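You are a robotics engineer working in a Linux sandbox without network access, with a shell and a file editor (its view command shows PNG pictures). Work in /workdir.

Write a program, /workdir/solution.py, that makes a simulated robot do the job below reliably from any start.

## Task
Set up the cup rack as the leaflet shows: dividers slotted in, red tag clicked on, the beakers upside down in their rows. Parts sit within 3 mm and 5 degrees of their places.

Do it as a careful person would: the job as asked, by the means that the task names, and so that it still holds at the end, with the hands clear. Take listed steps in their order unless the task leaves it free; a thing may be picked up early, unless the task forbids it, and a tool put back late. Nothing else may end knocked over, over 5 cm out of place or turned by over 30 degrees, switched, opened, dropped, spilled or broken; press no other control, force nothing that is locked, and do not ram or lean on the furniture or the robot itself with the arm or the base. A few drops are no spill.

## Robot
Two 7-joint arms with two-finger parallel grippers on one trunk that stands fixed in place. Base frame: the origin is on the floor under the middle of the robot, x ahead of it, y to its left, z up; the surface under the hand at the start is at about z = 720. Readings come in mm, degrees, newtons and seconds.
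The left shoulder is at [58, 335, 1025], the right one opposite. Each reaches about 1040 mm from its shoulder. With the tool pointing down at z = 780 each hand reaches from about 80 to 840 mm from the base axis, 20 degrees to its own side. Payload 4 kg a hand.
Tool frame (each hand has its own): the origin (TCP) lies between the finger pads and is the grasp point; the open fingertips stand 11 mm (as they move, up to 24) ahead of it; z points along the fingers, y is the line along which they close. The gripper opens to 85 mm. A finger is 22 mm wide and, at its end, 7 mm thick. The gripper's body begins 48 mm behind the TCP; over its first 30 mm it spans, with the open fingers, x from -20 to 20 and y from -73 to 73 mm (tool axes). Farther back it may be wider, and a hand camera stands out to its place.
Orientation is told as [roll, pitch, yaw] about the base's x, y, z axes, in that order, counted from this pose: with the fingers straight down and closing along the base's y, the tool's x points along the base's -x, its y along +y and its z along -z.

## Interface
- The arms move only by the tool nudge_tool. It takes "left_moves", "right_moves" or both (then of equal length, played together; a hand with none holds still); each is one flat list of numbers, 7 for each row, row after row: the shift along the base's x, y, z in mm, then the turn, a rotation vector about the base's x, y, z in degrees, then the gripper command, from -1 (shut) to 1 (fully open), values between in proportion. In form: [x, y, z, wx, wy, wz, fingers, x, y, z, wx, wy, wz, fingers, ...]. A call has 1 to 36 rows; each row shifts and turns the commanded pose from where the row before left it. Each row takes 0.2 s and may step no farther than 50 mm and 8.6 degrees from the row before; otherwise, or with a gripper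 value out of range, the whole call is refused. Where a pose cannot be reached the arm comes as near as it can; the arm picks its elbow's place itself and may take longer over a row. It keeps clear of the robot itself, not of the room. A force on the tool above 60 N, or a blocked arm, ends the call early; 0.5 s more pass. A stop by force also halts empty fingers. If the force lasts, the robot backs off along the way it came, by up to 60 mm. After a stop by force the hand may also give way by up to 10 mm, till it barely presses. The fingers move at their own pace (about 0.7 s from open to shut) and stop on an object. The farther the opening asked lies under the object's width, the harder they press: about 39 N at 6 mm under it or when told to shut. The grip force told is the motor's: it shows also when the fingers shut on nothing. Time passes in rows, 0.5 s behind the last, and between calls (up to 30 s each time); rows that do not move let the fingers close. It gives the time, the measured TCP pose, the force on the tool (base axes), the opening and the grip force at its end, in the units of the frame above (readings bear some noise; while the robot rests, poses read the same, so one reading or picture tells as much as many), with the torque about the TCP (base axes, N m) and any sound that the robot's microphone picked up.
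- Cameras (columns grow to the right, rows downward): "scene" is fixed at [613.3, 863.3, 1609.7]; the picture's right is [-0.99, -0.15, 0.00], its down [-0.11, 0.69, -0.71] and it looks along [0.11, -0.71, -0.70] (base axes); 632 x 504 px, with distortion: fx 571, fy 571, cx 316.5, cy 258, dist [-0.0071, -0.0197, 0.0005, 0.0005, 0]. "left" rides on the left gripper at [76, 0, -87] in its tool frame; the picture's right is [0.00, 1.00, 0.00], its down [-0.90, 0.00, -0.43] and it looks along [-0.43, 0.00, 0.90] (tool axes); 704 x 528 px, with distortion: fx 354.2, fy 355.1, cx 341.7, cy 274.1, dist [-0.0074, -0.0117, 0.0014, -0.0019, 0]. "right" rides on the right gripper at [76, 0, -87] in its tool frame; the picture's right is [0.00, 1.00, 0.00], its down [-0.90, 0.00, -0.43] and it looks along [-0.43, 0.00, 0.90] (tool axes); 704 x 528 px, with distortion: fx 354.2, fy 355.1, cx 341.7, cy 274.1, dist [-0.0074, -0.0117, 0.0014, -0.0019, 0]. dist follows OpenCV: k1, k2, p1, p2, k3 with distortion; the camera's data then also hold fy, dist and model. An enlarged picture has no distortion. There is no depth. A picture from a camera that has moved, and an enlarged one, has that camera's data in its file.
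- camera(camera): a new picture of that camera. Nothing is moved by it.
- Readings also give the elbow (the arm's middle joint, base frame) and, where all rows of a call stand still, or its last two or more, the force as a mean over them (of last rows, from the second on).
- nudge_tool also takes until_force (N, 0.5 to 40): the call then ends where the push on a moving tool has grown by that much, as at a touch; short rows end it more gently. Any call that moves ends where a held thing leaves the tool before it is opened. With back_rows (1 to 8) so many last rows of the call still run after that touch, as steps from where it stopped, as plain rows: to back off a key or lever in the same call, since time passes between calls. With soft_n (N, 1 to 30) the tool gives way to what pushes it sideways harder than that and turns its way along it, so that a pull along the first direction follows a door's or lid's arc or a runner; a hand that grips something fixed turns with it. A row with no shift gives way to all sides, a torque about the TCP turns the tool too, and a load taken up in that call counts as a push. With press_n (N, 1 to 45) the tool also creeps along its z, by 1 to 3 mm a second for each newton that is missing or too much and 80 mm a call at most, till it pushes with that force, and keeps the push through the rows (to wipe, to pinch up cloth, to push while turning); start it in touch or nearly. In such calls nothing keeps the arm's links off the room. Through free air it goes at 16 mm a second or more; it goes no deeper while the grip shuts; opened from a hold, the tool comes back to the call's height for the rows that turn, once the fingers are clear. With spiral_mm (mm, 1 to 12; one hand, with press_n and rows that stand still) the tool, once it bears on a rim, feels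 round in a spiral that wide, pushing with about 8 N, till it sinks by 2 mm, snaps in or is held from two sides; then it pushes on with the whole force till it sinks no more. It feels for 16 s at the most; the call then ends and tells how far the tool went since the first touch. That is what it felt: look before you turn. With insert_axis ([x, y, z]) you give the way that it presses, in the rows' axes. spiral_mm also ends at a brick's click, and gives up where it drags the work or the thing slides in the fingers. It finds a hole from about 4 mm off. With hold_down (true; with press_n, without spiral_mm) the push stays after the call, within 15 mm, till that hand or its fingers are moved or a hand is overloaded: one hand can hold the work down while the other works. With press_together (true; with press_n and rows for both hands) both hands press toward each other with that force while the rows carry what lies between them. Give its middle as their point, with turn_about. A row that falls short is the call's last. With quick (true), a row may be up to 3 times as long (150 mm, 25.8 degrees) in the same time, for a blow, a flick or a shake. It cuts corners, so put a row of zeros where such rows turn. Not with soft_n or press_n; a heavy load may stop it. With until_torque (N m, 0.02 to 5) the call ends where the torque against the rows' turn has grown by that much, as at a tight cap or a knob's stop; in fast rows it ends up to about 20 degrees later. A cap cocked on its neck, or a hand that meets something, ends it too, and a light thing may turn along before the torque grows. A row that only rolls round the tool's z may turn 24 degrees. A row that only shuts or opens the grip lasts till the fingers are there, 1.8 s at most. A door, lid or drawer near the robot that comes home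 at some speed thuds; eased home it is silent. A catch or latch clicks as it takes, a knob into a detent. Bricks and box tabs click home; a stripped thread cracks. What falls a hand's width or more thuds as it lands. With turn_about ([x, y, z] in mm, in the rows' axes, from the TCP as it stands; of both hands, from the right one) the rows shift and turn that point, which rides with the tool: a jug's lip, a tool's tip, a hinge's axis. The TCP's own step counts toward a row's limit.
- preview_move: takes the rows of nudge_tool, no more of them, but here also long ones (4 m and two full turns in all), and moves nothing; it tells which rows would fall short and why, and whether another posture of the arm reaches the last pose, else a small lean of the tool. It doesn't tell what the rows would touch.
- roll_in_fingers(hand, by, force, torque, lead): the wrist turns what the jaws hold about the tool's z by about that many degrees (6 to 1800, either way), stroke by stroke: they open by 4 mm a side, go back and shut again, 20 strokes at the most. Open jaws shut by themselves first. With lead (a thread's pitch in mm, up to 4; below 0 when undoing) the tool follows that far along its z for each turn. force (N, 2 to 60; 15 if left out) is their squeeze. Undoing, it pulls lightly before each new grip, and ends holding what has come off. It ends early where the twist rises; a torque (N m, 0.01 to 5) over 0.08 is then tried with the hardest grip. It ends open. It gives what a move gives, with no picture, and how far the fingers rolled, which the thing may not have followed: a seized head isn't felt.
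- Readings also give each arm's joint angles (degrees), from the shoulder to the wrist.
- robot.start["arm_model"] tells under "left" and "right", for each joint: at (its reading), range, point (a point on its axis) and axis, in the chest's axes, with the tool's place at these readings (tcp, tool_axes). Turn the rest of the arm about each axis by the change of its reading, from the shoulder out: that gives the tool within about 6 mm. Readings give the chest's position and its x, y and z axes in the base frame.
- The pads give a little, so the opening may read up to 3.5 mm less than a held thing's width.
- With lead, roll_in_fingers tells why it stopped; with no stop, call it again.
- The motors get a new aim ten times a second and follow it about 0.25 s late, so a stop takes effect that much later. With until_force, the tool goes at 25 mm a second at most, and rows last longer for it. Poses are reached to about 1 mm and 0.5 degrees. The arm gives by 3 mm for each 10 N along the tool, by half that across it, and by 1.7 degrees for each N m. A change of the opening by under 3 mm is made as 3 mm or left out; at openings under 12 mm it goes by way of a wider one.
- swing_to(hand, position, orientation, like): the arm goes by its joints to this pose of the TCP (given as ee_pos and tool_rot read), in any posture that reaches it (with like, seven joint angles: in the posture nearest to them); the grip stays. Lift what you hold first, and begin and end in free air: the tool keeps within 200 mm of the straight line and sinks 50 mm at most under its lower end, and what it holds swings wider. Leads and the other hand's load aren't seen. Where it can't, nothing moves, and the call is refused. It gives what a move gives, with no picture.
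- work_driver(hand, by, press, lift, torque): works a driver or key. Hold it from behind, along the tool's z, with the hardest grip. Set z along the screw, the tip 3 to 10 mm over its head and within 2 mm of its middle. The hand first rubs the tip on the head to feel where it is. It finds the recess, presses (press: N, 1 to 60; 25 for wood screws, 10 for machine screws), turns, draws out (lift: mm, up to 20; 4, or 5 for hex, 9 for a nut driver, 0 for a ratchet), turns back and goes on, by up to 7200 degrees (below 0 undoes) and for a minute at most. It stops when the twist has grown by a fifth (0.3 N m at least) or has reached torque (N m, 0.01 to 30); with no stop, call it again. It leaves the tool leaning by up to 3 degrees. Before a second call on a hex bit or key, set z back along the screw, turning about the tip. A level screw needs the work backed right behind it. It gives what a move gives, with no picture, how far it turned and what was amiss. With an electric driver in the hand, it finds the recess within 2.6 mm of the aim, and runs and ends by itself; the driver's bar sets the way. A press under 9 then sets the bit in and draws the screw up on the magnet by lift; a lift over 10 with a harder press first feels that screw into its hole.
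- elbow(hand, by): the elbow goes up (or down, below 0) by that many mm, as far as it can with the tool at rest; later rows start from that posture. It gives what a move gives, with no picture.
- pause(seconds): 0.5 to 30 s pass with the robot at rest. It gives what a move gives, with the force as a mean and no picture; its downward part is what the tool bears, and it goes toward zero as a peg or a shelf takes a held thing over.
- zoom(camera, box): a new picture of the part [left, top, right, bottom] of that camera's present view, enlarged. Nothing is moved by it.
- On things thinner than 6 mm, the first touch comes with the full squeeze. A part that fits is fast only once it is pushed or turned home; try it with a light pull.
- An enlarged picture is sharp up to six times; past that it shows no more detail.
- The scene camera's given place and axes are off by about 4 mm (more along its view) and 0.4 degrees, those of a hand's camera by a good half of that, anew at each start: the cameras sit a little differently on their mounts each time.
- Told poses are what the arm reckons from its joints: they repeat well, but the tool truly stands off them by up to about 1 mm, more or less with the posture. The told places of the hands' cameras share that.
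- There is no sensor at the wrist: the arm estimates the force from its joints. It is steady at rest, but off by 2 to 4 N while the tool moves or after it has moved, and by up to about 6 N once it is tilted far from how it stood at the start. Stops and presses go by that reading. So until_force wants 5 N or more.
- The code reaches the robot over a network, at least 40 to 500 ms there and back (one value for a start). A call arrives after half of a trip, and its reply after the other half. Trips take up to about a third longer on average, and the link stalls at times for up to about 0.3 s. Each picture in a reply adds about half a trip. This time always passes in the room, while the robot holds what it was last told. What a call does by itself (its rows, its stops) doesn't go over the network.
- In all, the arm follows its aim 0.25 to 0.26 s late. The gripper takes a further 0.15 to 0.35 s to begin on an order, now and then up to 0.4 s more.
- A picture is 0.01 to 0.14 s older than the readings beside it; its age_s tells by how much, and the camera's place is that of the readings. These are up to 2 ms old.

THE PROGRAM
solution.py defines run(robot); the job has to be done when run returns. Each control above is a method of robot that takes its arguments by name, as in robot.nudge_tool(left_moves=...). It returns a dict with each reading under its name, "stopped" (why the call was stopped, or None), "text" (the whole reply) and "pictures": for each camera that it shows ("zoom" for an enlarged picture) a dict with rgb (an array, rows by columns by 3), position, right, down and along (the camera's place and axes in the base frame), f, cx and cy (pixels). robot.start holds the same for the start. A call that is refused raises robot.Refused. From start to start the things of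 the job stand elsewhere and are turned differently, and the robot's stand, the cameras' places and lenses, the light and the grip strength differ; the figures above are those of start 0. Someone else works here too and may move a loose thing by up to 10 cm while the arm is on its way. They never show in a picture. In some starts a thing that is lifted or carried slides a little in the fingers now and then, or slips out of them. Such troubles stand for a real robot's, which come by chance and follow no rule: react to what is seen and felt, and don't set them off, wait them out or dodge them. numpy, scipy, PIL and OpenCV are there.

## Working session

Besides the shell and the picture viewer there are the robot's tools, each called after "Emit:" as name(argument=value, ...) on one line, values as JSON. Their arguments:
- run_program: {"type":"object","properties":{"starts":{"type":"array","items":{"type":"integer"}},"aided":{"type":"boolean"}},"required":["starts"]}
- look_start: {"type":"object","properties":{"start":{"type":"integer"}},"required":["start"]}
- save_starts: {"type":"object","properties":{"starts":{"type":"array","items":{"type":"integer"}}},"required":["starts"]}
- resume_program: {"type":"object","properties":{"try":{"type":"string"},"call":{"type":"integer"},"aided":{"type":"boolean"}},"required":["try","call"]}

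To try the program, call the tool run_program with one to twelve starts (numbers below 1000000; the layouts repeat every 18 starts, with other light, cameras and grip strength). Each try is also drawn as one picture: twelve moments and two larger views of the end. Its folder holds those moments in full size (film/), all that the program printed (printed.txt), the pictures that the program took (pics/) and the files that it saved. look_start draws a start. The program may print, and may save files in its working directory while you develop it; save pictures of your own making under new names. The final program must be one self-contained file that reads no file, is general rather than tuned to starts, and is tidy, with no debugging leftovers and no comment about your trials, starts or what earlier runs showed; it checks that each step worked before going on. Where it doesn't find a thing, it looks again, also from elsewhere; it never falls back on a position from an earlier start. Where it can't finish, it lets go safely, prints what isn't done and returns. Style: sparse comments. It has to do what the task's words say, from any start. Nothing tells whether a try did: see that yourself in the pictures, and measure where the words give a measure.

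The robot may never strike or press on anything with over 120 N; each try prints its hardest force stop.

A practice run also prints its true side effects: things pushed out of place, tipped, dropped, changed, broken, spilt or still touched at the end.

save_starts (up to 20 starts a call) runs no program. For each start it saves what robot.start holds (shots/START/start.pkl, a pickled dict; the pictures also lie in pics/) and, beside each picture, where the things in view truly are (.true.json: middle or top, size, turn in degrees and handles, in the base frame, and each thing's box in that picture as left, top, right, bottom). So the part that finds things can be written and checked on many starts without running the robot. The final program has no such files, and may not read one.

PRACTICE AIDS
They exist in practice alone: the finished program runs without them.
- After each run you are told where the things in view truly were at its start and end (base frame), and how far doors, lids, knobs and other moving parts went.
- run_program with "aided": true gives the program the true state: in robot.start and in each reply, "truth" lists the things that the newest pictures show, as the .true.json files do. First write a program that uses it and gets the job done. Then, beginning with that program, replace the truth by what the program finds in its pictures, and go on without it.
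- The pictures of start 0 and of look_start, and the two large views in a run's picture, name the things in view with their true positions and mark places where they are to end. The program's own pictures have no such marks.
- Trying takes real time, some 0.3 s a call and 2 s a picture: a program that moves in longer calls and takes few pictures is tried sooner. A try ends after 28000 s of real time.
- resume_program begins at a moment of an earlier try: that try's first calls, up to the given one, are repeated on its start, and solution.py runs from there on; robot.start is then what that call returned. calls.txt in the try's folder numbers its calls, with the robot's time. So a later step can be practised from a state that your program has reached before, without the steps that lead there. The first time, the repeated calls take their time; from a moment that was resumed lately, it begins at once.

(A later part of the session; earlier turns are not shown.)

```bash
cd /workdir && cat dev/src/e_plan.py dev/src/f_body.py
```

```text
# ---------------------------------------------------------------- planning

HIGH = TABLE + 100
REACH = 731.0


def circles(middles, radii):
    angle = np.radians(np.arange(0, 360, 30))
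    ring = np.c_[np.cos(angle), np.sin(angle)]
    return (np.asarray(middles)[:, None, :2] + np.reshape(radii, (-1, 1, 1)) * ring).reshape(-1, 2)


class World:
    """What is known of the things on the table, and the room that the arms may use."""

    def __init__(self, arms):
        self.rack = self.tray = None
        self.loose, self.clips, self.seats = [], [], list(seats())
        self.room = ConvexHull(np.vstack([circles(a.now[0], BEAD_RADII + 15) for a in arms]))
        self.admit([a.shoulder for a in arms])

    def admit(self, places):
        """Walls aren't seen, so the arms keep to where they stood and to the things' surroundings."""
        self.room = ConvexHull(np.vstack([self.room.points[self.room.vertices], circles(places, 125)]))

    def outside(self, points):
        return (points[..., :2] @ self.room.equations[:, :2].T + self.room.equations[:, 2]).max(-1)

    def seated(self):
        return [Part(s.kind, self.rack @ s.pose) for s in self.seats if s.filled]

    def solids(self, without=None):
        solids = [block(np.eye(4), (-2000, 2000), (-2000, 2000), (0, TABLE))] + self.clips
        solids += [p.solid() for p in self.loose + self.seated() if p is not without]
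        solids += [] if self.rack is None else rack_solids(self.rack)
        return solids + ([] if self.tray is None else tray_solids(self.tray))


@functools.cache
def hand_skin(opening):
    return np.vstack([s.skin(4 if s.half[0] < 16 else 6) for s in hand_solids(np.eye(4), opening)])


def hand_gap(pose, opening, solids):
    points = apply(pose, hand_skin(round(opening)))
    points = points[points[:, 2] < HIGH]
    return clearance(points, [s for s in solids if s.distance(pose[:3, 3]) < 220]).min() if len(points) else 20.0


def lifted(pose, hanging=0.0):
    """The pose, raised till the hand and what hangs from it can pass over everything."""
    box = grid((-40, 102), (-75, 75), (-180, -82))
    lowest = apply(pose, np.vstack([box, grid((-12, 12), (-56, 56), [25])]))[:, 2].min()
    return raised(pose, max(0.0, HIGH + hanging - lowest))


@dataclass(eq=False)
class Way:
    """Poses for an arm to pass; planning adds how it gets to the first and the space that it sweeps."""
    arm: Arm
    poses: list
    cost: float = 0.0
    about: object = None
    lead: list = None
    posture: np.ndarray = None
    beads: np.ndarray = None


def in_reach(arm, poses):
    poses = np.asarray(poses)
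    span = np.linalg.norm(poses[:, :3, 3] - WRIST * poses[:, :3, 2] - arm.shoulder, axis=1)
    return span.max() < REACH and span.min() > 280


def relaxed(arm, place):
    """An easy pose near the place, with the wrist unwound."""
    away = (np.asarray(place) - arm.shoulder) * [1, 1, 0]
    spot = arm.shoulder + unit(away) * np.clip(np.linalg.norm(away), 420, 640)
    return tool_pose((*spot[:2], np.clip(place[2], HIGH + 80, 1000)), heading(away), 15)


def rests(arm, other):
    """Poses with the hand drawn back, the more to its own side the better."""
    poses = [tool_pose(arm.shoulder * [1, 1, 0] + apply(frame(turn=angle * Z), (radius, 0, z)), angle, 10)
             for angle in range(-70, 71, 10) for radius, z in ((370, 920), (450, 980), (350, 1150))]
    return [Way(arm, [pose], 4 - np.linalg.norm(pose[:2, 3] - other.shoulder[:2]) / 300) for pose in poses]


def track_costs(world, arm, tracks, obstacle):
    """What each run of joint angles costs (infinite where it isn't safe), and its beads."""
    beads = arm.beads(tracks.reshape(-1, 7)).reshape(*tracks.shape[:2], -1, 3)
    steps = abs(np.diff(tracks, axis=1)).max(-1)
    slack = arm.slack(tracks).min(1)
    gaps = clearance(beads, TRUNK) - BEAD_RADII
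    stray = (world.outside(beads) + BEAD_RADII).max((1, 2))
    low = beads[..., 2] - BEAD_RADII < HIGH - 15
    low[..., 8:14] = False
    if low.any():
        gaps[low] = np.minimum(gaps[low], clearance(beads[low], world.solids()) - np.broadcast_to(BEAD_RADII, low.shape)[low])
    gap = gaps[:, 1:].min((1, 2))
    near = bead_gaps(beads.reshape(-1, *beads.shape[2:]), obstacle).reshape(len(tracks), -1).min(1)
    elbow, wrist = (beads[:, -1, i] - arm.shoulder for i in (3, 7))
    swivel = abs((elbow * unit(np.cross(wrist, Z))).sum(1))
    cost = (0.01 * steps.sum(1) + 0.1 * np.maximum(25 - slack, 0) + 0.05 * np.maximum(25 - gap, 0) + 0.004 * swivel +
            0.05 * np.maximum(steps.max(1) - 20, 0) + 0.3 * np.maximum(stray - 10, 0))
    return np.where((slack > 4) & (gap > 0) & (steps.max(1) < 45) & (stray < 60), cost, np.inf), near, beads


def plan(world, ways, arms, firm=False, spare=None):
    """The cheapest way that its arm can follow, or None.

    The other arm bars the way if `firm`; otherwise it can be moved aside. The way has to end clear of `spare`.
    """
    ways = sorted((w for w in ways if in_reach(w.arm, w.poses)), key=lambda w: w.cost)
    best = Way(None, [], np.inf)
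    for swing, arm in itertools.product((False, True), arms):
        own = [w for w in ways if w.arm is arm]
        other = arms[arm is arms[0]]
        for batch in (own[i:i + 30] for i in range(0, min(len(own), 30 if swing else 150), 30)):
            if batch[0].cost + 6 * swing + 1 > best.cost:
                break
            tried, tracks, reached = (swung if swing else led)(arm, batch)
            if not tried:
                continue
            costs, near, beads = track_costs(world, arm, tracks, other.now)
            costs += [w.cost + 6 * swing for w in tried] + np.where(near > min(25, bead_gaps(arm.now, other.now).min() - 2), 0, np.inf if firm else 1.5)
            if spare is not None:
                costs[bead_gaps(beads[:, -1], spare).min(1) < 40] = np.inf
            k = np.argmin(np.where(reached, costs, np.inf))
            if reached[k] and costs[k] < best.cost:
                best = replace(tried[k], cost=costs[k], beads=beads[k])
    return best if best.arm else None


def led(arm, ways):
    """Each way with straight runs to its start: direct, and through a relaxed pose."""
    up, tried = lifted(arm.aim, arm.hanging), []
    for way in ways:
        over = lifted(way.poses[0], arm.hanging)
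        via = relaxed(arm, (up[:3, 3] + over[:3, 3]) / 2)
        tried += [replace(way, lead=[up, up, over]), replace(way, lead=[up, via, over])]
    return tried, *arm.trace(np.tile(arm.joints, (len(tried), 1)), np.array([[arm.aim, *w.lead, *w.poses] for w in tried]))


def swung(arm, ways):
    """Each way with a swing into each of the postures at its start."""
    up, overs = lifted(arm.aim, arm.hanging + 50), [lifted(w.poses[0], arm.hanging + 50) for w in ways]
    postures, valid = arm.postures(np.array(overs))
    valid &= arm.slack(postures) > 10
    tried = [replace(ways[i], lead=[up, overs[i]], posture=postures[i, j]) for i, j in zip(*np.nonzero(valid))]
    if not tried:
        return [], None, None
    tracks, reached = arm.trace(postures[valid], np.array([[w.lead[1], *w.poses] for w in tried]))
    swings = np.linspace(arm.solve(arm.joints[None], up[None], 6)[0], tracks[:, 0], 12, axis=1)
    tips = arm.chain(swings.reshape(-1, 7))[0][:, 2, 3].reshape(len(tried), -1)
    return tried, np.concatenate([swings, tracks], 1), reached & (tips.min(1) > HIGH + 25 + arm.hanging)


def eye_pose(target, towards, slant, distance, above=0.0):
    """The tool's pose from which its camera sees the target, `above` degrees over the picture's middle."""
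    pose = tool_pose(np.zeros(3), towards, slant + CAMERA_LEAN - above)
    sight = tool_pose(np.zeros(3), towards, slant)[:3, 2]
    return placed_at(pose, target - distance * sight - apply(pose, CAMERA))


def aimed(eye, target, towards):
    """The tool's pose with its camera at the eye, heading `towards` and tilted to have the target in good view."""
    x, y, z = local(frame(eye, towards * Z), target)
    roll = np.degrees(np.arctan2(y, np.hypot(x, z)))
    tilt = np.degrees(np.arctan2(x, -z)) + CAMERA_LEAN
    tilt += np.clip(25 - tilt, -18, 8)
    pose = tool_pose(np.zeros(3), towards, tilt) @ frame(turn=(roll - np.clip(roll, -25, 25)) * X)
    return placed_at(pose, eye - apply(pose, CAMERA))


# ---------------------------------------------------------------- moving and looking

FREE, LADEN, SLOW = (45, 8), (25, 6), (5, 2)


class Trouble(Exception):
    """A step did not work."""


class Body:
    """The robot's arms and cameras."""

    def __init__(self, robot):
        self.robot = robot
        self.arms = [Arm(side, robot.start) for side in SIDES]
        self.world = World(self.arms)

    def other(self, arm):
        return self.arms[arm is self.arms[0]]

    def call(self, name, **arguments):
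        try:
            reply = getattr(self.robot, name)(**arguments)
        except self.robot.Refused as refusal:
            raise Trouble(f"{name} was refused: {refusal}") from None
        for arm in self.arms:
            arm.read(reply)
        self.clock = reply.get("clock", 0); self.calls = getattr(self, 'calls', 0) + 1  #DBG
        return reply

    def move(self, arm, poses, pace=FREE, opening=None, **options):
        """Straight runs through the poses; gives the last reply."""
        arm.opening = arm.opening if opening is None else opening
        grip, rows = float(np.clip(2 * arm.opening / FULL_OPENING - 1, -1, 1)), []
        for before, pose in zip([arm.aim, *poses], poses):
            shift, turn = step_between(before, pose)
            count = int(np.ceil(max(np.linalg.norm(shift) / pace[0], np.linalg.norm(turn) / pace[1]) - 1e-3))
            rows += [[*map(float, np.r_[shift, turn] / count), grip]] * count if count else []
        rows = rows or [[0.0] * 6 + [grip]]
        for i in range(0, len(rows), 36):
            reply = self.call("nudge_tool", **{f"{arm.side}_moves": sum(rows[i:i + 36], [])}, **options)
            if reply["stopped"]:
                break
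        shift, turn = apart(poses[-1], arm.pose)
        log(f"  #{self.calls} {self.clock:.1f} move {arm.side} {len(rows)} rows to", poses[-1][:3, 3], "off", arm.pose[:3, 3] - poses[-1][:3, 3], f"{turn:.2f}", "w", arm.width, "F", arm.force, "q", arm.joints.round(), options or "", reply["stopped"] or "", sounds(reply))  #DBG
        arm.aim = arm.pose if reply["stopped"] or shift > 3 or turn > 1 else poses[-1]
        return reply

    def reach(self, arm, poses, pace=FREE, opening=None, **options):
        """A move that has to arrive."""
        reply = self.move(arm, poses, pace, opening, **options)
        shift, turn = apart(poses[-1], arm.pose)
        if reply["stopped"] or shift > 6 or turn > 3:
            raise Trouble(f"the {arm.side} hand did not arrive ({reply['stopped'] or 'out of reach'})")

    def approach(self, ways, opening=None):
        """Brings an arm to the start of the best way, after the other has made room; None if no way is open."""
        way = plan(self.world, ways, self.arms)
        if way and bead_gaps(self.other(way.arm).now, way.beads).min() < 25:
            other = self.other(way.arm)
            if not self.rest(other, way.beads):
                for arm in (other, way.arm, other):
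                    self.rest(arm)
                way = plan(self.world, ways, self.arms, firm=True)
        return way and self.enter(way, opening)

    def enter(self, way, opening=None):
        arm = way.arm
        pace = LADEN if arm.hanging else FREE
        if way.posture is None:
            self.reach(arm, [*way.lead, way.poses[0]], pace, opening)
            return way
        up, over = way.lead
        self.reach(arm, [up], pace, opening)
        turn = Rotation.from_matrix(over[:3, :3] @ TOOL_DOWN).as_euler("xyz", degrees=True)
        self.call("swing_to", hand=arm.side, position=over[:3, 3].tolist(), orientation=turn.tolist(), like=way.posture.tolist())
        log("  swung", arm.side, way.posture.round(), arm.joints.round())  #DBG
        arm.aim = arm.pose
        if apart(over, arm.pose)[0] > 10:
            raise Trouble(f"the {arm.side} arm did not swing through")
        self.reach(arm, [way.poses[0]], pace)
        return way

    def rest(self, arm, spare=None):
        """Draws the hand back, clear of the space `spare`; None if it can't."""
        way = plan(self.world, rests(arm, self.other(arm)), self.arms, firm=True, spare=spare)
        return way and self.enter(way)

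    def view(self, arm, points=None):
        """A picture from the arm's camera, enlarged to the points if there are any."""
        shift = arm.pose[:3, :3] @ arm.camera_error
        screens = jaw_solids(arm.pose, arm.width) + self.other(arm).solids()
        if points is None:
            return keep(self, View(self.call("camera", camera=arm.side)["pictures"][arm.side], shift, screens))  #DBG
            return View(self.call("camera", camera=arm.side)["pictures"][arm.side], shift, screens)
        pixels = arm.lens.project(local(arm.pose, np.asarray(points) - shift))
        size = np.clip((np.ptp(pixels, axis=0) / arm.lens.size).max(), 1 / 6, 1) * arm.lens.size
        corner = np.clip((pixels.min(0) + pixels.max(0) - size) / 2, 0, arm.lens.size - size)
        box = [int(v) for v in np.r_[corner, corner + size]]
        return keep(self, View(self.call("zoom", camera=arm.side, box=box)["pictures"]["zoom"], shift, screens))  #DBG
        return View(self.call("zoom", camera=arm.side, box=box)["pictures"]["zoom"], shift, screens)

    def calibrate(self, arm, picture):
        view = View(picture)
        error = camera_error(view, arm.pose, arm.width)
        if error is not None:
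            arm.camera_errors.append(error)
            arm.camera_error = np.median(arm.camera_errors, axis=0)
        log("  camera error", arm.side, error, arm.camera_error)  #DBG
        view.shift(inverse(arm.pose))
        arm.lens = view

    def look_down(self, place, distance=370.0):
        """A view of the place from above, by the hand that gets there best; None if neither does."""
        ways = [Way(arm, [eye_pose(place, heading(place - arm.shoulder) + turn, slant, distance, 11)],
                    slant / 4 + abs(turn) / 60 + np.linalg.norm(place - arm.shoulder) / 40)
                for arm in self.arms for turn in (-30, 0, 30) for slant in (0, 10, 20, 30) if not arm.hanging]
        way = self.approach(ways, FULL_OPENING)
        return way and self.view(way.arm)
```

```bash
cd /workdir && cat dev/src/g_survey.py dev/src/h_grasp.py dev/src/i_job.py dev/x_dbg.py dev/x_div.py dev/build.py
```

```text
# ---------------------------------------------------------------- taking stock

DIVIDER_TOP, BEAKER_TOP = TABLE + TRAY_FLOOR + 42, TABLE + TRAY_FLOOR + 74


def densest(view, layer, z):
    """The places within reach where a colour is densest, the best first."""
    image, points = view.flat(layer, frame((500, 0, z)), (500, 1100), 4)
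    density = ndimage.gaussian_filter(image * (np.linalg.norm(points[..., :2], axis=-1) < 1050), 18)
    peaks = (density == ndimage.maximum_filter(density, 50)) & (density > 0.04)
    return list(points[peaks][np.argsort(-density[peaks])][:2])


class Survey(Body):
    """Finds the things and keeps the world up to date."""

    def __init__(self, robot):
        super().__init__(robot)
        self.stores, self.tag_places = {}, []

    def loose(self, kinds):
        return [p for p in self.world.loose if p.kind in kinds]

    def missing(self, kinds):
        return sum(s.kind in kinds and not s.filled for s in self.world.seats) - len(self.loose(kinds))

    def in_rack(self, place):
        return self.world.rack is not None and (abs(local(self.world.rack, place)[:2]) < RACK_HALF).all()

    def scene(self):
        return View(self.call("camera", camera="scene")["pictures"]["scene"])

    def overviews(self):
        """Wide views, each from somewhere else."""
        yield self.scene()
        for arm in self.arms:
            self.rest(arm)
        yield self.scene()
        for arm, angle in itertools.product(self.arms, (0, -45, 45)):
            place = arm.shoulder + apply(frame(turn=angle * Z), (430, 0, 60))
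            if self.world.outside(place) < -110 and self.approach([Way(arm, [tool_pose(place, angle, 45)])], FULL_OPENING):
                yield self.view(arm)

    def note(self, place, kinds):
        """Looks at a place and takes over what it shows of these kinds."""
        world, view = self.world, self.look_down(place)
        if view is None:
            return
        self.tag_places = find_tags(view) + self.tag_places
        found = find_beakers(view, BEAKER_TOP) if kinds == ROWS else find_dividers(view, DIVIDER_TOP)
        found = [p for p in found if not self.in_rack(p.place)]
        for old in self.loose(kinds):
            top = apply(old.pose, grid((-old.half[0] - 15, old.half[0] + 15), (-30, 30), [old.half[2]]))
            if view.shows(top).all() or any(np.linalg.norm(old.place - new.place) < 20 for new in found):
                world.loose.remove(old)
        world.loose += found
        if found:
            world.admit(np.vstack([apply(p.pose, grid((-1, 1), [0], [0]) * max(0, p.half[0] - 40)) for p in found]))
        log("noted", [(p.kind, *p.place.round().astype(int).tolist()) for p in found])  #DBG

    def find_store(self, kinds, layer, z):
        """Finds the beakers or the dividers by their colour and then one by one."""
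        for overview in self.overviews():
            self.tag_places += find_tags(overview)
            for place in densest(overview, layer, z):
                self.world.admit([place * [0.9, 0.9, 1]])
                self.note(place, kinds)
                if self.loose(kinds):
                    self.stores[kinds] = np.array([*np.mean([p.place for p in self.loose(kinds)], axis=0)[:2], z])
                    return self.restock(kinds, self.missing(kinds) > 0)
        raise Trouble(f"the {'beakers' if kinds == ROWS else 'dividers'} were not found")

    def restock(self, kinds, anew=True):
        """Looks over their tray, and round it while some are missing."""
        for shift in ((0, 0), (-90, 0), (0, 120), (90, 0), (0, -90)):
            place = self.stores[kinds] + [*shift, 0]
            if (anew or self.missing(kinds) > 0) and self.world.outside(place) < 0:
                self.note(place, kinds)
                anew = False

    def locate_rack(self, near):
        for shift in ((0, 0), (-80, 0), (0, 120), (0, -120), (80, 0)):
            view = self.look_down(near + [*shift, 0])
            pose = view and find_rack(view)
            log("rack", pose is not None and show(pose))  #DBG
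            if pose is not None:
                self.tag_places = find_tags(view) + self.tag_places
                self.world.rack = pose
                return self.world.admit(apply(pose, grid((-100, 100), (-100, 80), [0])))
        raise Trouble("the rack was not found")

    def take_stock(self):
        for arm in self.arms:
            self.calibrate(arm, self.robot.start["pictures"][arm.side])
        self.find_store(ROWS, "is green", BEAKER_TOP - 30)
        self.find_store(DIVIDERS, "is blue", DIVIDER_TOP - 10)
        self.locate_rack((self.stores[ROWS] + self.stores[DIVIDERS]) / 2)
        self.place_tray()

    def place_tray(self):
        """The dividers' tray lies centred under the long ones and the middle one of the five."""
        dividers, long = self.loose(DIVIDERS), self.loose(["long"])
        if long:
            across = np.median([local(long[0].pose, p.place)[1] for p in dividers])
            self.world.tray = frame((*apply(long[0].pose, across * Y)[:2], TABLE), heading(long[0].pose[:3, 0]) * Z)

    def ground(self, place):
        tray = self.world.tray
        return TABLE + TRAY_FLOOR * (tray is not None and (abs(local(tray, place)[:2]) < TRAY_HALF).all())

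    def close_look(self, place, worth=lambda eye: 0):
        """An enlarged, slanting view of the tag's place, from the side that is worth most."""
        ways, solids, around = [], self.world.solids(), place + grid((-24, 0, 24), (-24, 0, 24), [0])
        for arm, azimuth, slant in itertools.product(self.arms, range(0, 360, 30), (15, 30)):
            eye = place - 230 * tool_pose(place, azimuth, slant)[:3, 2]
            cost = 6 * hidden(eye, around, solids).mean() - 4 * worth(eye)
            for turn in (-45, 0, 45):
                pose = aimed(eye, place, heading(place - arm.shoulder) + turn)
                ways.append(Way(arm, [pose], cost + abs(turn) / 45 + 6 * hidden(eye, around, jaw_solids(pose, FULL_OPENING)).mean()))
        way = self.approach(ways, FULL_OPENING)
        if way is None:
            raise Trouble("the tag's place can't be looked at")
        return self.view(way.arm, place + grid((-30, 30), (-30, 30), [0]))

    def study_tag(self, place):
        """The tag at this place, turned so that its mouth is known; None if it isn't there."""
        level = self.ground(place)
        place = np.array([*place[:2], level + 6])
        view = self.close_look(place)
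        tag = find_flat_tag(view, place, level)
        if tag is None:
            return None
        eyes, signs = [], np.zeros(4)
        while True:
            faces = [tag.pose @ frame(turn=90 * k * Y) for k in range(4)]
            signs += mouth_signs(view, faces, self.world.solids())
            eyes.append(view.eye)
            if np.diff(np.sort(signs))[-1] > 1.3 or len(eyes) == 4:
                return Part("tag", faces[signs.argmax()])
            view = self.close_look(tag.place, lambda eye: np.linalg.norm(eye - eyes, axis=1).min() / 150)
            tag.pose, share = fit_part([view], tag, (3, 0.05, 3, 0, 3, 0), (5, 3, 2))
            if share < 0.5:
                return None

    def tag_sightings(self):
        """Places where something like the tag was seen, and then where it is seen anew."""
        yield from self.tag_places[:1]
        spots = apply(self.world.rack, [(-100, -150, 0), (-280, -80, 0), (0, 120, 0), (220, -130, 0)])
        for view in itertools.chain((self.look_down(spot) for spot in spots if self.world.outside(spot) < 0), self.overviews()):
            yield from find_tags(view)[:2] if view else []

    def find_tag(self):
        world = self.world
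        world.loose = [p for p in world.loose if p.kind != "tag"]
        self.tag_places = [p for p in self.tag_places if world.outside(p) < 30]
        for place in self.tag_sightings():
            if world.outside(place) < 30:
                tag = self.study_tag(place)
                if tag:
                    log("tag", show(tag.pose), "mouth", heading(-tag.pose[:3, 2]))  #DBG
                    world.admit([tag.place])
                    world.loose.append(tag)
                    self.tag_places = [tag.place]
                    return tag
        raise Trouble("the tag was not found")


# ---------------------------------------------------------------- grips

@dataclass
class Grip:
    """Openings with which a kind of part is approached, held and squeezed."""
    open: float
    held: float
    shut: float


GRIPS = {**dict.fromkeys(DIVIDERS, Grip(20, 3, 0)), **dict.fromkeys(ROWS, Grip(58, 47, 38)), "tag": Grip(39, 30, 20)}


def pinch(tip, towards, tilt, kind):
    """The tool's pose with the middle of its fingertips at `tip` when it holds a part of this kind."""
    return tool_pose(tip, towards, tilt) @ frame(-fingertip(GRIPS[kind].held) * Z)


def holds(kind, any_way=False):
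    """Poses of the tool in a part's frame, each with its cost."""
    if kind in ROWS:
        for towards, tilt in itertools.product(range(0, 360, 15), (12, 22, 32)):
            yield tilt / 30, pinch(16 * Z, towards, tilt, kind)
    elif kind in DIVIDERS:
        offsets = (0, 34.5, 69) if kind == "long" else (0,)
        for end, tilt, offset, depth in itertools.product((1, -1), (15, 25, 35, 45, 53), offsets, (14, 9)):
            yield tilt / 25 + offset ** 2 / 2000 + (14 - depth) / 5, pinch((-end * offset, 0, 21 - depth), 90 - 90 * end, tilt, kind)
    elif any_way:
        for towards, tilt, rise in itertools.product(range(0, 360, 90), (0, 15, 30), (1.5, 5)):
            tip = apply(frame(turn=towards * Z), (tilt / 5, 0, rise - 6 + 11 * np.sin(np.radians(tilt))))
            yield tilt / 20 + rise / 3, frame(turn=-90 * X) @ pinch(tip, towards, tilt, kind)
    else:
        for side, tilt in itertools.product((1, -1), (28, 35, 42, 50)):
            tip = (0, 11 * np.cos(np.radians(tilt)) - 7, 11 * np.sin(np.radians(tilt)) - 4.5)
            yield abs(tilt - 42) / 10, frame(turn=-90 * X) @ pinch(tip, 90 * side, side * tilt, kind)


def alike(kind):
    """Turns after which a part looks the same."""
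    return [frame(turn=angle * Z) for angle in range(0, 360, 15 if kind in ROWS else 180)]


def tightness(pose, opening, solids):
    gap = hand_gap(pose, opening, solids)
    return np.inf if gap < 1.2 else 4 / gap


def between(a, b, share=0.5, long_way=False):
    shift, turn = step_between(a, b)
    if long_way:
        turn = turn - 360 * unit(turn)
    return placed_at(frame(turn=share * turn) @ a, a[:3, 3] + share * shift)


def aloft(part, pose, hold):
    """The tool's pose when it holds the part high enough over `pose` to cross the rack's rim."""
    tool = raised(pose @ hold, TABLE + RACK_RIM + 12 - (pose[2, 3] - part.half[2]))
    return lifted(tool) if part.kind == "tag" else tool


def transfers(world, arms, part, goals, any_way=False):
    """Ways that bring the part to one of the goals: over it, at it, aloft, halfway, over the goal, at the goal."""
    grip, solids, known = GRIPS[part.kind], world.solids(part), {}

    def cost_at(arm, pose):
        facing = unit(pose[:2, 0]) @ unit(pose[:2, 3] - arm.shoulder[:2]) if part.kind in ROWS else 1.0
        if facing < 0.6 or not in_reach(arm, [pose, raised(pose, 50)]):
            return np.inf
        key = pose.round(2).tobytes()
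        if key not in known:
            known[key] = tightness(pose, grip.open, solids)
        return known[key] + 3 * (1 - facing)

    ways, spans = [], [np.linalg.norm(part.place - arm.shoulder) for arm in arms]
    for (arm, span), (cost, hold) in itertools.product(zip(arms, spans), holds(part.kind, any_way)):
        grasp = part.pose @ hold
        cost += cost_at(arm, grasp) + (span - min(spans)) / 60
        for extra, goal in goals if cost < np.inf else []:
            total = cost + extra + cost_at(arm, goal @ hold)
            if total < np.inf:
                up, over = aloft(part, part.pose, hold), aloft(part, goal, hold)
                for long_way in (False, True)[:1 + (apart(up, over)[1] > 120)]:
                    halfway = between(up, over, long_way=long_way)
                    halfway = lifted(halfway) if part.kind == "tag" else halfway
                    ways.append(Way(arm, [lifted(raised(grasp, 40)), grasp, up, halfway, over, goal @ hold], total, (part, goal, hold)))
    return ways


def headroom(world, part, hold, poses):
    """How much higher than these poses the part has to be carried to pass everything."""
    solids = world.solids(part)
    points = np.vstack([apply(inverse(hold), part.solid(np.eye(4)).skin(7)), hand_skin(round(GRIPS[part.kind].held))[::5]])
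    swept = np.vstack([apply(between(a, b, t), points) for a, b in zip(poses, poses[1:]) for t in np.linspace(0, 1, 12)])
    swept = swept[swept[:, 2] < HIGH]
    return next((rise for rise in (0, 10, 20) if not len(swept) or clearance(swept + rise * Z, solids).min() > 7), 30)


# ---------------------------------------------------------------- the job

# Expected errors along and about a part's own axes, as it stands and as it is held.
STANDING = {**dict.fromkeys(DIVIDERS, (4, 3, 0.3, 0, 0, 1)), **dict.fromkeys(ROWS, (4, 4, 0.5, 0, 0, 0)), "tag": (3, 0.1, 3, 0, 3, 0)}
HELD = {**dict.fromkeys(DIVIDERS, (6, 0.7, 6, 0.2, 5, 0.3)), **dict.fromkeys(ROWS, (4, 4, 4, 0, 0, 0)), "tag": (1, 3, 3, 8, 0.5, 0.5)}


class Job(Survey):
    def refit_rack(self, view, screens=()):
        world = self.world
        pose, share = fit_rack(view, world.rack, [p.solid() for p in world.loose + world.seated()] + list(screens))
        log("  rack", show(pose), f"share {share:.2f}")  #DBG
        return pose if share > 0.5 else None

    def take(self, ways):
        """Picks a part up and brings it over its goal; gives the way taken."""
        world, grip = self.world, GRIPS[ways[0].about[0].kind]
        way = self.approach(ways, grip.open)
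        if way is None:
            raise Trouble("no arm can get at it")
        arm, (part, goal, hold) = way.arm, way.about
        screens = [p.solid() for p in world.loose if p is not part]
        pose, share = fit_part([self.view(arm)], part, STANDING[part.kind], (6, 4, 2), screens)
        log("take", part.kind, arm.side, f"cost {way.cost:.1f}", show(part.pose), "->", show(pose), f"share {share:.2f}")  #DBG
        if share < 0.55:
            raise Trouble("it is no longer where it was")
        part.pose, grasp = pose, pose @ hold
        self.reach(arm, [raised(grasp, 30)])
        self.reach(arm, [grasp], SLOW, until_force=8)
        self.move(arm, [grasp], opening=grip.shut)
        if abs(arm.width - grip.held + 1.5) > 4:
            raise Trouble("the fingers did not close on it")
        rise = headroom(world, part, hold, way.poses[2:5])
        up, halfway, over = (raised(p, rise) for p in way.poses[2:5])
        up = placed_at(up, [*grasp[:2, 3], up[2, 3]])
        world.loose.remove(part)
        if part.kind in DIVIDERS:
            world.clips.append(block(part.pose, (-80, 80), (-8, 8), (-21, -7)))
        arm.hanging = 2 * part.half[2]
        self.reach(arm, [raised(grasp, 15)], SLOW)
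        self.reach(arm, [up, halfway, over], LADEN)
        return way

    def side_view(self, arm, points, across):
        """An enlarged view of the points by the other hand, roughly along `across`."""
        other, target = self.other(arm), points.mean(0)
        screens = arm.solids() + self.world.solids()

        def drawback(eye):
            sight = unit(target - eye)
            return 10 * hidden(eye, points, screens, 2).mean() + 6 * (1 - abs(sight @ across)) + np.linalg.norm(target - eye) / 200

        ways = []
        for azimuth, slant, distance in itertools.product(range(0, 360, 15), (45, 58, 70), (260, 350, 450, 600)):
            eye = target - distance * tool_pose(target, azimuth, slant)[:3, 2]
            poses = [aimed(eye, target, azimuth + turn) for turn in (-22, 0, 22)]
            poses = [p for p in poses if in_reach(other, [p]) and lifted(p)[2, 3] == p[2, 3]]
            ways += [Way(other, [p], cost) for cost in ([drawback(eye)] if poses else []) for p in poses]
        way = plan(self.world, ways, self.arms, firm=True, spare=np.vstack([arm.now, arm.now - 60 * Z]))
        pixel = other.lens.project(local(other.pose, target))
        aiming = (abs(pixel / other.lens.size - [0.5, 0.35]) < 0.3).all()
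        log("  side view", way and (way.poses[0][:3, 3], round(way.cost, 1)), "now", aiming, round(drawback(apply(other.pose, CAMERA)), 1))  #DBG
        if way and not (aiming and drawback(apply(other.pose, CAMERA)) < way.cost):
            self.enter(way, FULL_OPENING)
        return other

    def sight_held(self, arm, part, hold):
        """Measures the held part against the rack; gives the tool's pose in the part's frame."""
        world = self.world
        part.pose = arm.pose @ inverse(hold)
        views = [self.view(arm)]
        rack = self.refit_rack(views[0], [part.solid()])
        if rack is None:
            raise Trouble("the rack is no longer where it was")
        world.rack = rack
        if part.kind not in ROWS:
            points = apply(part.pose, corners(part.kind))
            other = self.side_view(arm, points, arm.pose[:3, 1])
            view = self.view(other, np.vstack([points + 25 * Z, points - 50 * Z]))
            seen = self.refit_rack(view, [part.solid()])
            if seen is not None:
                view.shift(rack @ inverse(seen))
                views.append(view)
        expected = part.pose
        part.pose, share = fit_part(views, part, HELD[part.kind], (8, 5, 3, 1.5))
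        log("  held", show(inverse(expected) @ part.pose), f"share {share:.2f}")  #DBG
        if share < 0.45:
            raise Trouble("it is not in the fingers as it should be")
        return inverse(part.pose) @ arm.pose

    def release(self, arm, kind):
        self.move(arm, [arm.aim], opening=GRIPS[kind].open)
        arm.hanging = 0.0
        self.reach(arm, [raised(arm.aim, 25)], (10, 2))
        self.reach(arm, [lifted(raised(arm.aim, 15))])

    def fill(self, seat):
        world = self.world
        goals = [(0.0, world.rack @ seat.pose @ turn) for turn in alike(seat.kind)]
        way = self.take([w for part in self.loose([seat.kind]) for w in transfers(world, self.arms, part, goals)])
        arm, (part, goal, hold) = way.arm, way.about
        inside = inverse(world.rack) @ goal
        hold = self.sight_held(arm, part, hold)
        target = world.rack @ inside @ hold
        self.reach(arm, [raised(target, arm.aim[2, 3] - target[2, 3]), raised(target, 52)], LADEN)
        self.move(arm, [raised(target, -1.5 if seat.kind in DIVIDERS else 0.0)], SLOW, until_force=10)
        log("  short of the seat by", arm.pose[:3, 3] - target[:3, 3])  #DBG
        self.release(arm, seat.kind)
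        seat.filled = True
        view = self.view(arm)
        rack = self.refit_rack(view)
        world.rack = world.rack if rack is None else rack
        pose, share = fit_part([view], Part(seat.kind, world.rack @ inside), STANDING[seat.kind], (6, 4, 2))
        log("seated", seat.name, show(inverse(world.rack @ seat.pose) @ pose), f"share {share:.2f}")  #DBG

import pickle as _pk, copy as _cp
def _plain(o):
    if isinstance(o, (list, tuple)): return type(o)(map(_plain, o))
    if isinstance(o, dict): return {k: _plain(v) for k, v in o.items()}
    if isinstance(o, ConvexHull): return {'__hull': o.points}
    if type(o).__name__ in ('Part', 'Seat', 'Solid', 'World', 'Arm', 'View', 'Job'):
        return {'__c': type(o).__name__, 'd': {k: _plain(v) for k, v in o.__dict__.items() if k not in ('robot', 'rgb', 'layers')}}
    return o
def _rich(o):
    if isinstance(o, (list, tuple)): return type(o)(map(_rich, o))
    if isinstance(o, dict):
        if '__hull' in o: return ConvexHull(o['__hull'])
        if '__c' in o:
            x = object.__new__(globals()[o['__c']]); x.__dict__.update(_rich(o['d'])); return x
        return {k: _rich(v) for k, v in o.items()}
    return o
def checkpoint(job):
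    _pk.dump(_plain(job), open(f'state_{job.calls:03d}.pkl', 'wb')); log(f'CHECKPOINT {job.calls}')
_fit, _fits = fit, [0]
def fit(sight, pose, freedom, reaches):
    out, share = _fit(sight, pose, freedom, reaches)
    for view, edges in sight(out):
        if getattr(view, 'n', None) is None or not len(edges.points): continue
        if not hasattr(view, 'im'): view.im = np.ascontiguousarray(view.rgb[..., ::-1]).astype(np.uint8)
        for u, v in view.project(apply(out, edges.points)):
            cv2.circle(view.im, (int(u * 16), int(v * 16)), 9, (0, 255, 255) if edges.layer != 'log' else (0, 0, 255), -1, cv2.LINE_AA, 4)
        cv2.imwrite(f'fit_{view.n:03d}.jpg', view.im, [cv2.IMWRITE_JPEG_QUALITY, 92])
    return out, share
def begin(robot):
    if globals().get('STATE'):
        import base64
        job = _rich(_pk.loads(base64.b64decode(STATE))); job.robot = robot
        for a in job.arms: a.read(robot.start)
        return job
    job = Job(robot)
    job.take_stock()
    return job

def run(robot):
    import traceback, sys
    try:
        job = begin(robot)
        for seat in job.world.seats:
            checkpoint(job)
            if seat.kind != "tag" and not seat.filled:
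                job.fill(seat)
    except Exception:
        traceback.print_exc(file=sys.stdout)
import glob,sys,re,base64
args=sys.argv[1:]
final='--final' in args
state=[a for a in args if a.endswith('.pkl')]
extra=[a for a in args if a.endswith('.py')]
s=''.join(open(f).read() for f in sorted(glob.glob('/workdir/dev/src/*.py'))+([] if final else ['/workdir/dev/x_dbg.py'])+extra)
if final: s=''.join(l for l in s.splitlines(True) if not l.rstrip().endswith('#DBG'))
if state: s+='\nSTATE = %r\n'%base64.b64encode(open(state[0],'rb').read())
compile(s,'solution.py','exec')
open('/workdir/solution.py','w').write(s)
print(len(s.splitlines()),'lines')
```

```bash
cd /workdir/runs/012_start5 && ls . film | head -120 | tr '\n' ' '; cut -c1-260 log.txt | grep -v "^  #" ; tail -12 log.txt | cut -c1-400; cat printed.txt | tail -20
```

```text
.: calls.txt film film.png fit_003.jpg fit_008.jpg fit_010.jpg fit_016.jpg fit_018.jpg fit_024.jpg fit_027.jpg fit_033.jpg fit_035.jpg fit_041.jpg fit_043.jpg fit_049.jpg fit_051.jpg fit_057.jpg fit_059.jpg fit_065.jpg fit_066.jpg fit_072.jpg fit_074.jpg fit_080.jpg fit_082.jpg fit_088.jpg fit_091.jpg fit_097.jpg fit_103.jpg fit_105.jpg fit_111.jpg fit_117.jpg fit_119.jpg fit_125.jpg fit_131.jpg fit_133.jpg fit_139.jpg fit_145.jpg fit_147.jpg log.txt pics printed.txt solution.py state_008.pkl state_024.pkl state_041.pkl state_057.pkl state_072.pkl state_088.pkl state_103.pkl state_117.pkl state_131.pkl state_145.pkl  film: 00_0s.png 01_6s.png 02_24s.png 03_46s.png 04_66s.png 05_86s.png 06_107s.png 07_128s.png 08_153s.png 09_187s.png 10_223s.png 11_251s.png   camera error left [ 1.2  2.4 -2.3] [ 1.2  2.4 -2.3]
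  camera error right [ 3.   2.1 -4.2] [ 3.   2.1 -4.2]
noted [('brown', 692, -366, 763), ('brown', 695, -292, 766), ('brown', 697, -218, 766), ('brown', 838, -370, 762), ('green', 767, -294, 763), ('green', 769, -220, 763), ('green', 840, -296, 764), ('green', 842, -222, 764), ('white', 618, -365, 760), ('white', 
noted [('long', 716, 334, 747), ('long', 715, 372, 747), ('short', 750, 215, 747), ('short', 750, 255, 747), ('short', 750, 294, 747)]
rack [724.28, -15.32, 718.92] ypr [-90.17, -0.21, -0.05]
CHECKPOINT 8
take long left cost 4.6 [715.82, 334.01, 747.0] ypr [-0.44, 0.0, 0.0] -> [714.01, 333.6, 747.02] ypr [-0.47, -0.0, -0.0] share 1.00
  rack [725.15, -14.57, 718.22] ypr [-90.11, 0.13, 0.17] share 0.76
  side view (array([593.2, -10.6, 877.6]), np.float64(4.4)) now False 12.5
  rack [726.87, -15.67, 719.52] ypr [-90.0, 0.27, -0.05] share 0.92
  held [-0.35, -0.57, -1.59] ypr [-0.12, -0.14, 0.2] share 0.99
  short of the seat by [ 1.3 -1.1  0.1]
  rack [725.11, -15.26, 718.31] ypr [-90.13, 0.15, 0.12] share 0.84
seated back long divider [0.57, 0.96, 0.03] ypr [-0.18, -0.0, -0.0] share 1.00
CHECKPOINT 24
take long left cost 5.4 [715.33, 371.98, 747.0] ypr [-0.47, 0.0, 0.0] -> [714.59, 371.14, 747.04] ypr [-0.35, -0.0, -0.0] share 1.00
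  rack [725.32, -15.52, 718.61] ypr [-90.2, 0.22, 0.03] share 0.64
  side view (array([524.3,  -9.2, 876.5]), np.float64(4.9)) now False 12.0
  rack [726.93, -16.19, 719.48] ypr [-90.12, 0.18, -0.19] share 0.81
  held [0.23, -0.68, -0.82] ypr [-0.13, 0.01, 0.38] share 0.96
  short of the seat by [ 0.5 -0.8  0.4]
  rack [725.35, -15.09, 718.91] ypr [-90.25, 0.17, -0.07] share 0.74
seated front long divider [-0.25, 0.5, 0.04] ypr [0.06, -0.0, -0.0] share 1.00
CHECKPOINT 41
take short left cost 3.1 [750.32, 214.59, 747.0] ypr [-0.5, 0.0, 0.0] -> [750.35, 212.65, 747.17] ypr [-0.33, 0.0, -0.0] share 1.00
  rack [724.39, -16.31, 720.11] ypr [-90.19, -0.07, -0.26] share 0.59
  side view (array([ 647.9, -233.2,  875.6]), np.float64(5.5)) now True 11.1
  rack [727.92, -16.25, 720.03] ypr [-90.17, 0.05, -0.13] share 0.82
  held [0.03, -0.53, 2.54] ypr [-0.18, 0.01, 0.22] share 0.95
  short of the seat by [ 1.1 -1.2  1.3]
  rack [724.29, -16.89, 719.1] ypr [-90.2, -0.11, -0.63] share 0.67
seated right short divider [0.61, -0.47, 0.04] ypr [-0.03, 0.0, 0.0] share 1.00
CHECKPOINT 57
take short left cost 2.8 [750.32, 255.27, 747.0] ypr [-0.01, 0.0, 0.0] -> [750.85, 252.84, 747.18] ypr [-0.32, 0.0, 0.0] share 1.00
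  rack [724.7, -16.64, 718.89] ypr [-90.2, -0.12, -0.08] share 0.77
  side view (array([ 688.8, -179.4,  876.9]), np.float64(3.7)) now True 3.1
  rack [727.66, -16.13, 719.96] ypr [-90.1, 0.07, -0.26] share 0.86
  held [0.38, -1.19, 2.87] ypr [-0.19, 0.03, 0.17] share 0.94
  short of the seat by [ 0.2 -0.5  0.9]
  rack [724.32, -16.09, 719.2] ypr [-90.22, -0.21, -0.04] share 0.76
seated middle short divider [0.88, -0.04, 0.04] ypr [-0.11, -0.0, -0.0] share 1.00
CHECKPOINT 72
take short left cost 2.0 [750.32, 293.74, 747.0] ypr [-0.51, 0.0, 0.0] -> [750.84, 293.25, 747.17] ypr [-0.34, 0.0, -0.0] share 1.00
  rack [724.33, -16.38, 718.41] ypr [-90.24, -0.35, -0.09] share 0.76
  side view (array([ 674.1, -197.6,  885.5]), np.float64(3.2)) now False 2.9
  rack [727.23, -16.43, 719.83] ypr [-90.26, -0.3, -0.09] share 0.73
  held [-0.83, -0.85, -1.17] ypr [-0.32, 0.11, 0.16] share 0.97
  short of the seat by [ 0.4 -0.4  0.8]
  rack [724.42, -16.38, 718.33] ypr [-90.33, -0.46, -0.1] share 0.79
seated left short divider [-0.1, -0.34, 0.04] ypr [0.13, 0.0, -0.0] share 1.00
CHECKPOINT 88
CHECKPOINT 88
take brown right cost 5.3 [696.77, -218.16, 765.58] ypr [-0.0, 0.0, 0.0] -> [696.33, -218.28, 765.31] ypr [0.0, 0.0, 0.0] share 0.94
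  rack [727.49, -15.59, 719.87] ypr [-90.25, -0.42, -0.19] share 0.87
  held [-0.3, 0.68, -1.41] ypr [0.0, 0.0, -0.0] share 0.98
  short of the seat by [ 0.9 -0.3  3.5]
  rack [727.18, -16.08, 719.96] ypr [-90.31, -0.41, -0.29] share 0.90
seated brown beaker 1 [1.7, 1.17, 0.85] ypr [120.0, 0.0, 0.0] share 1.00
CHECKPOINT 103
take brown right cost 2.7 [837.77, -370.33, 761.79] ypr [0.0, 0.0, 0.0] -> [838.23, -370.4, 762.63] ypr [-0.0, 0.0, 0.0] share 0.94
  rack [727.15, -15.41, 719.64] ypr [-90.24, -0.57, -0.31] share 0.92
  held [-0.05, -0.25, 0.56] ypr [-0.0, 0.0, -0.0] share 0.94
  short of the seat by [-0.2  0.8  2.3]
  rack [728.01, -15.42, 720.27] ypr [-90.22, -0.59, -0.3] share 0.87
seated brown beaker 2 [-0.27, -0.99, 0.83] ypr [120.0, 0.0, 0.0] share 0.96
CHECKPOINT 117
take brown right cost 3.1 [694.72, -291.56, 765.77] ypr [-0.0, 0.0, 0.0] -> [694.55, -292.33, 765.26] ypr [0.0, -0.0, 0.0] share 0.96
  rack [727.27, -15.0, 720.35] ypr [-90.17, -0.38, -0.36] share 0.92
  held [-0.14, 0.93, -3.03] ypr [0.0, 0.0, -0.0] share 0.96
  short of the seat by [-0.1  0.7  1.2]
  rack [727.63, -15.76, 720.27] ypr [-90.22, -0.15, -0.32] share 0.88
seated brown beaker 3 [-0.11, 0.04, 0.46] ypr [120.0, 0.0, -0.0] share 0.94
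CHECKPOINT 131
take brown right cost 2.5 [691.9, -365.79, 762.88] ypr [-0.0, 0.0, 0.0] -> [692.78, -366.25, 763.23] ypr [-0.0, 0.0, 0.0] share 0.97
  rack [727.78, -15.75, 719.36] ypr [-90.23, 0.0, -0.25] share 0.91
  held [0.72, -0.76, -1.07] ypr [0.0, 0.0, -0.0] share 0.98
  short of the seat by [-0.5  0.3  1.3]
  rack [727.6, -15.6, 719.71] ypr [-90.23, 0.01, -0.31] share 0.92
seated brown beaker 4 [0.15, -0.95, 0.67] ypr [120.0, 0.0, -0.0] share 1.00
CHECKPOINT 145
take green right cost 2.6 [841.96, -222.39, 763.76] ypr [-0.0, -0.0, -0.0] -> [842.17, -222.28, 764.0] ypr [-0.0, 0.0, 0.0] share 0.95
  #143 238.1 move right 3 rows to [ 791.8 -121.5  827.5] off [-1.1  0.7  0.6] 0.40 w 58.0 F [ 0.   0.4 -1.4] q [  9.  70. -26.  31.  22.  71.   9.]   
  #144 239.2 move right 1 rows to [ 791.8 -121.5  847. ] off [-0.8  0.9  0.7] 0.40 w 58.0 F [-1.1  1.   0.8] q [  9.  69. -26.  29.  22.  73.   9.]   
  rack [727.6, -15.6, 719.71] ypr [-90.23, 0.01, -0.31] share 0.92
seated brown beaker 4 [0.15, -0.95, 0.67] ypr [120.0, 0.0, -0.0] share 1.00
CHECKPOINT 145
  #146 241.6 move right 4 rows to [ 833.8 -222.4  847.7] off [-1.   1.2  1.1] 0.25 w 58.0 F [-1.5  0.4 -1. ] q [  3.  62. -18.  47.  25.  53. -21.]   
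take green right cost 2.6 [841.96, -222.39, 763.76] ypr [-0.0, -0.0, -0.0] -> [842.17, -222.28, 764.0] ypr [-0.0, 0.0, 0.0] share 0.95
  #148 243.7 move right 1 rows to [ 834.  -222.3  830.2] off [0.  1.1 1.1] 0.14 w 58.0 F [-0.3 -0.1  0.1] q [  3.  63. -18.  47.  25.  51. -21.]   
  #149 245.6 move right 6 rows to [ 834.  -222.3  800.2] off [-0.8 -0.1  1.3] 0.14 w 58.0 F [-1.   1.5 -1. ] q [  3.  65. -17.  49.  25.  47. -22.] {'until_force': 8}  
  #150 247.4 move right 1 rows to [ 834.  -222.3  800.2] off [-0.9  0.5  1.8] 0.14 w 45.6 F [-1.7  1.4 -0.6] q [  3.  65. -17.  49.  25.  48. -22.]   
  #151 248.8 move right 3 rows to [ 834.  -222.3  815.2] off [-0.3  0.6  1.8] 0.14 w 45.6 F [-0.7 -0.3 -2.2] q [  3.  64. -17.  48.  25.  49. -21.]   
  #152 250.5 move right 17 rows to [721.4  83.8 889.3] off [  99.2 -272.1    1.3] 26.27 w 38.4 F [-0.3  2.5 -1.4] q [  6.  59. -19.  46.  23.  56. -18.]  stopped in row 5 (right hand): the held thing left the tool; the commanded pose is now the measured one 
Traceback (most recent call last):
  File "solution.py", line 1444, in run
    job.fill(seat)
    ~~~~~~~~^^^^^^
  File "solution.py", line 1383, in fill
    way = self.take([w for part in self.loose([seat.kind]) for w in transfers(world, self.arms, part, goals)])
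  File "solution.py", line 1324, in take
    self.reach(arm, [up, halfway, over], LADEN)
    ~~~~~~~~~~^^^^^^^^^^^^^^^^^^^^^^^^^^^^^^^^^
  File "solution.py", line 952, in reach
    raise Trouble(f"the {arm.side} hand did not arrive ({reply['stopped'] or 'out of reach'})")
<run_path>.Trouble: the right hand did not arrive (stopped in row 5 (right hand): the held thing left the tool; the commanded pose is now the measured one)
```

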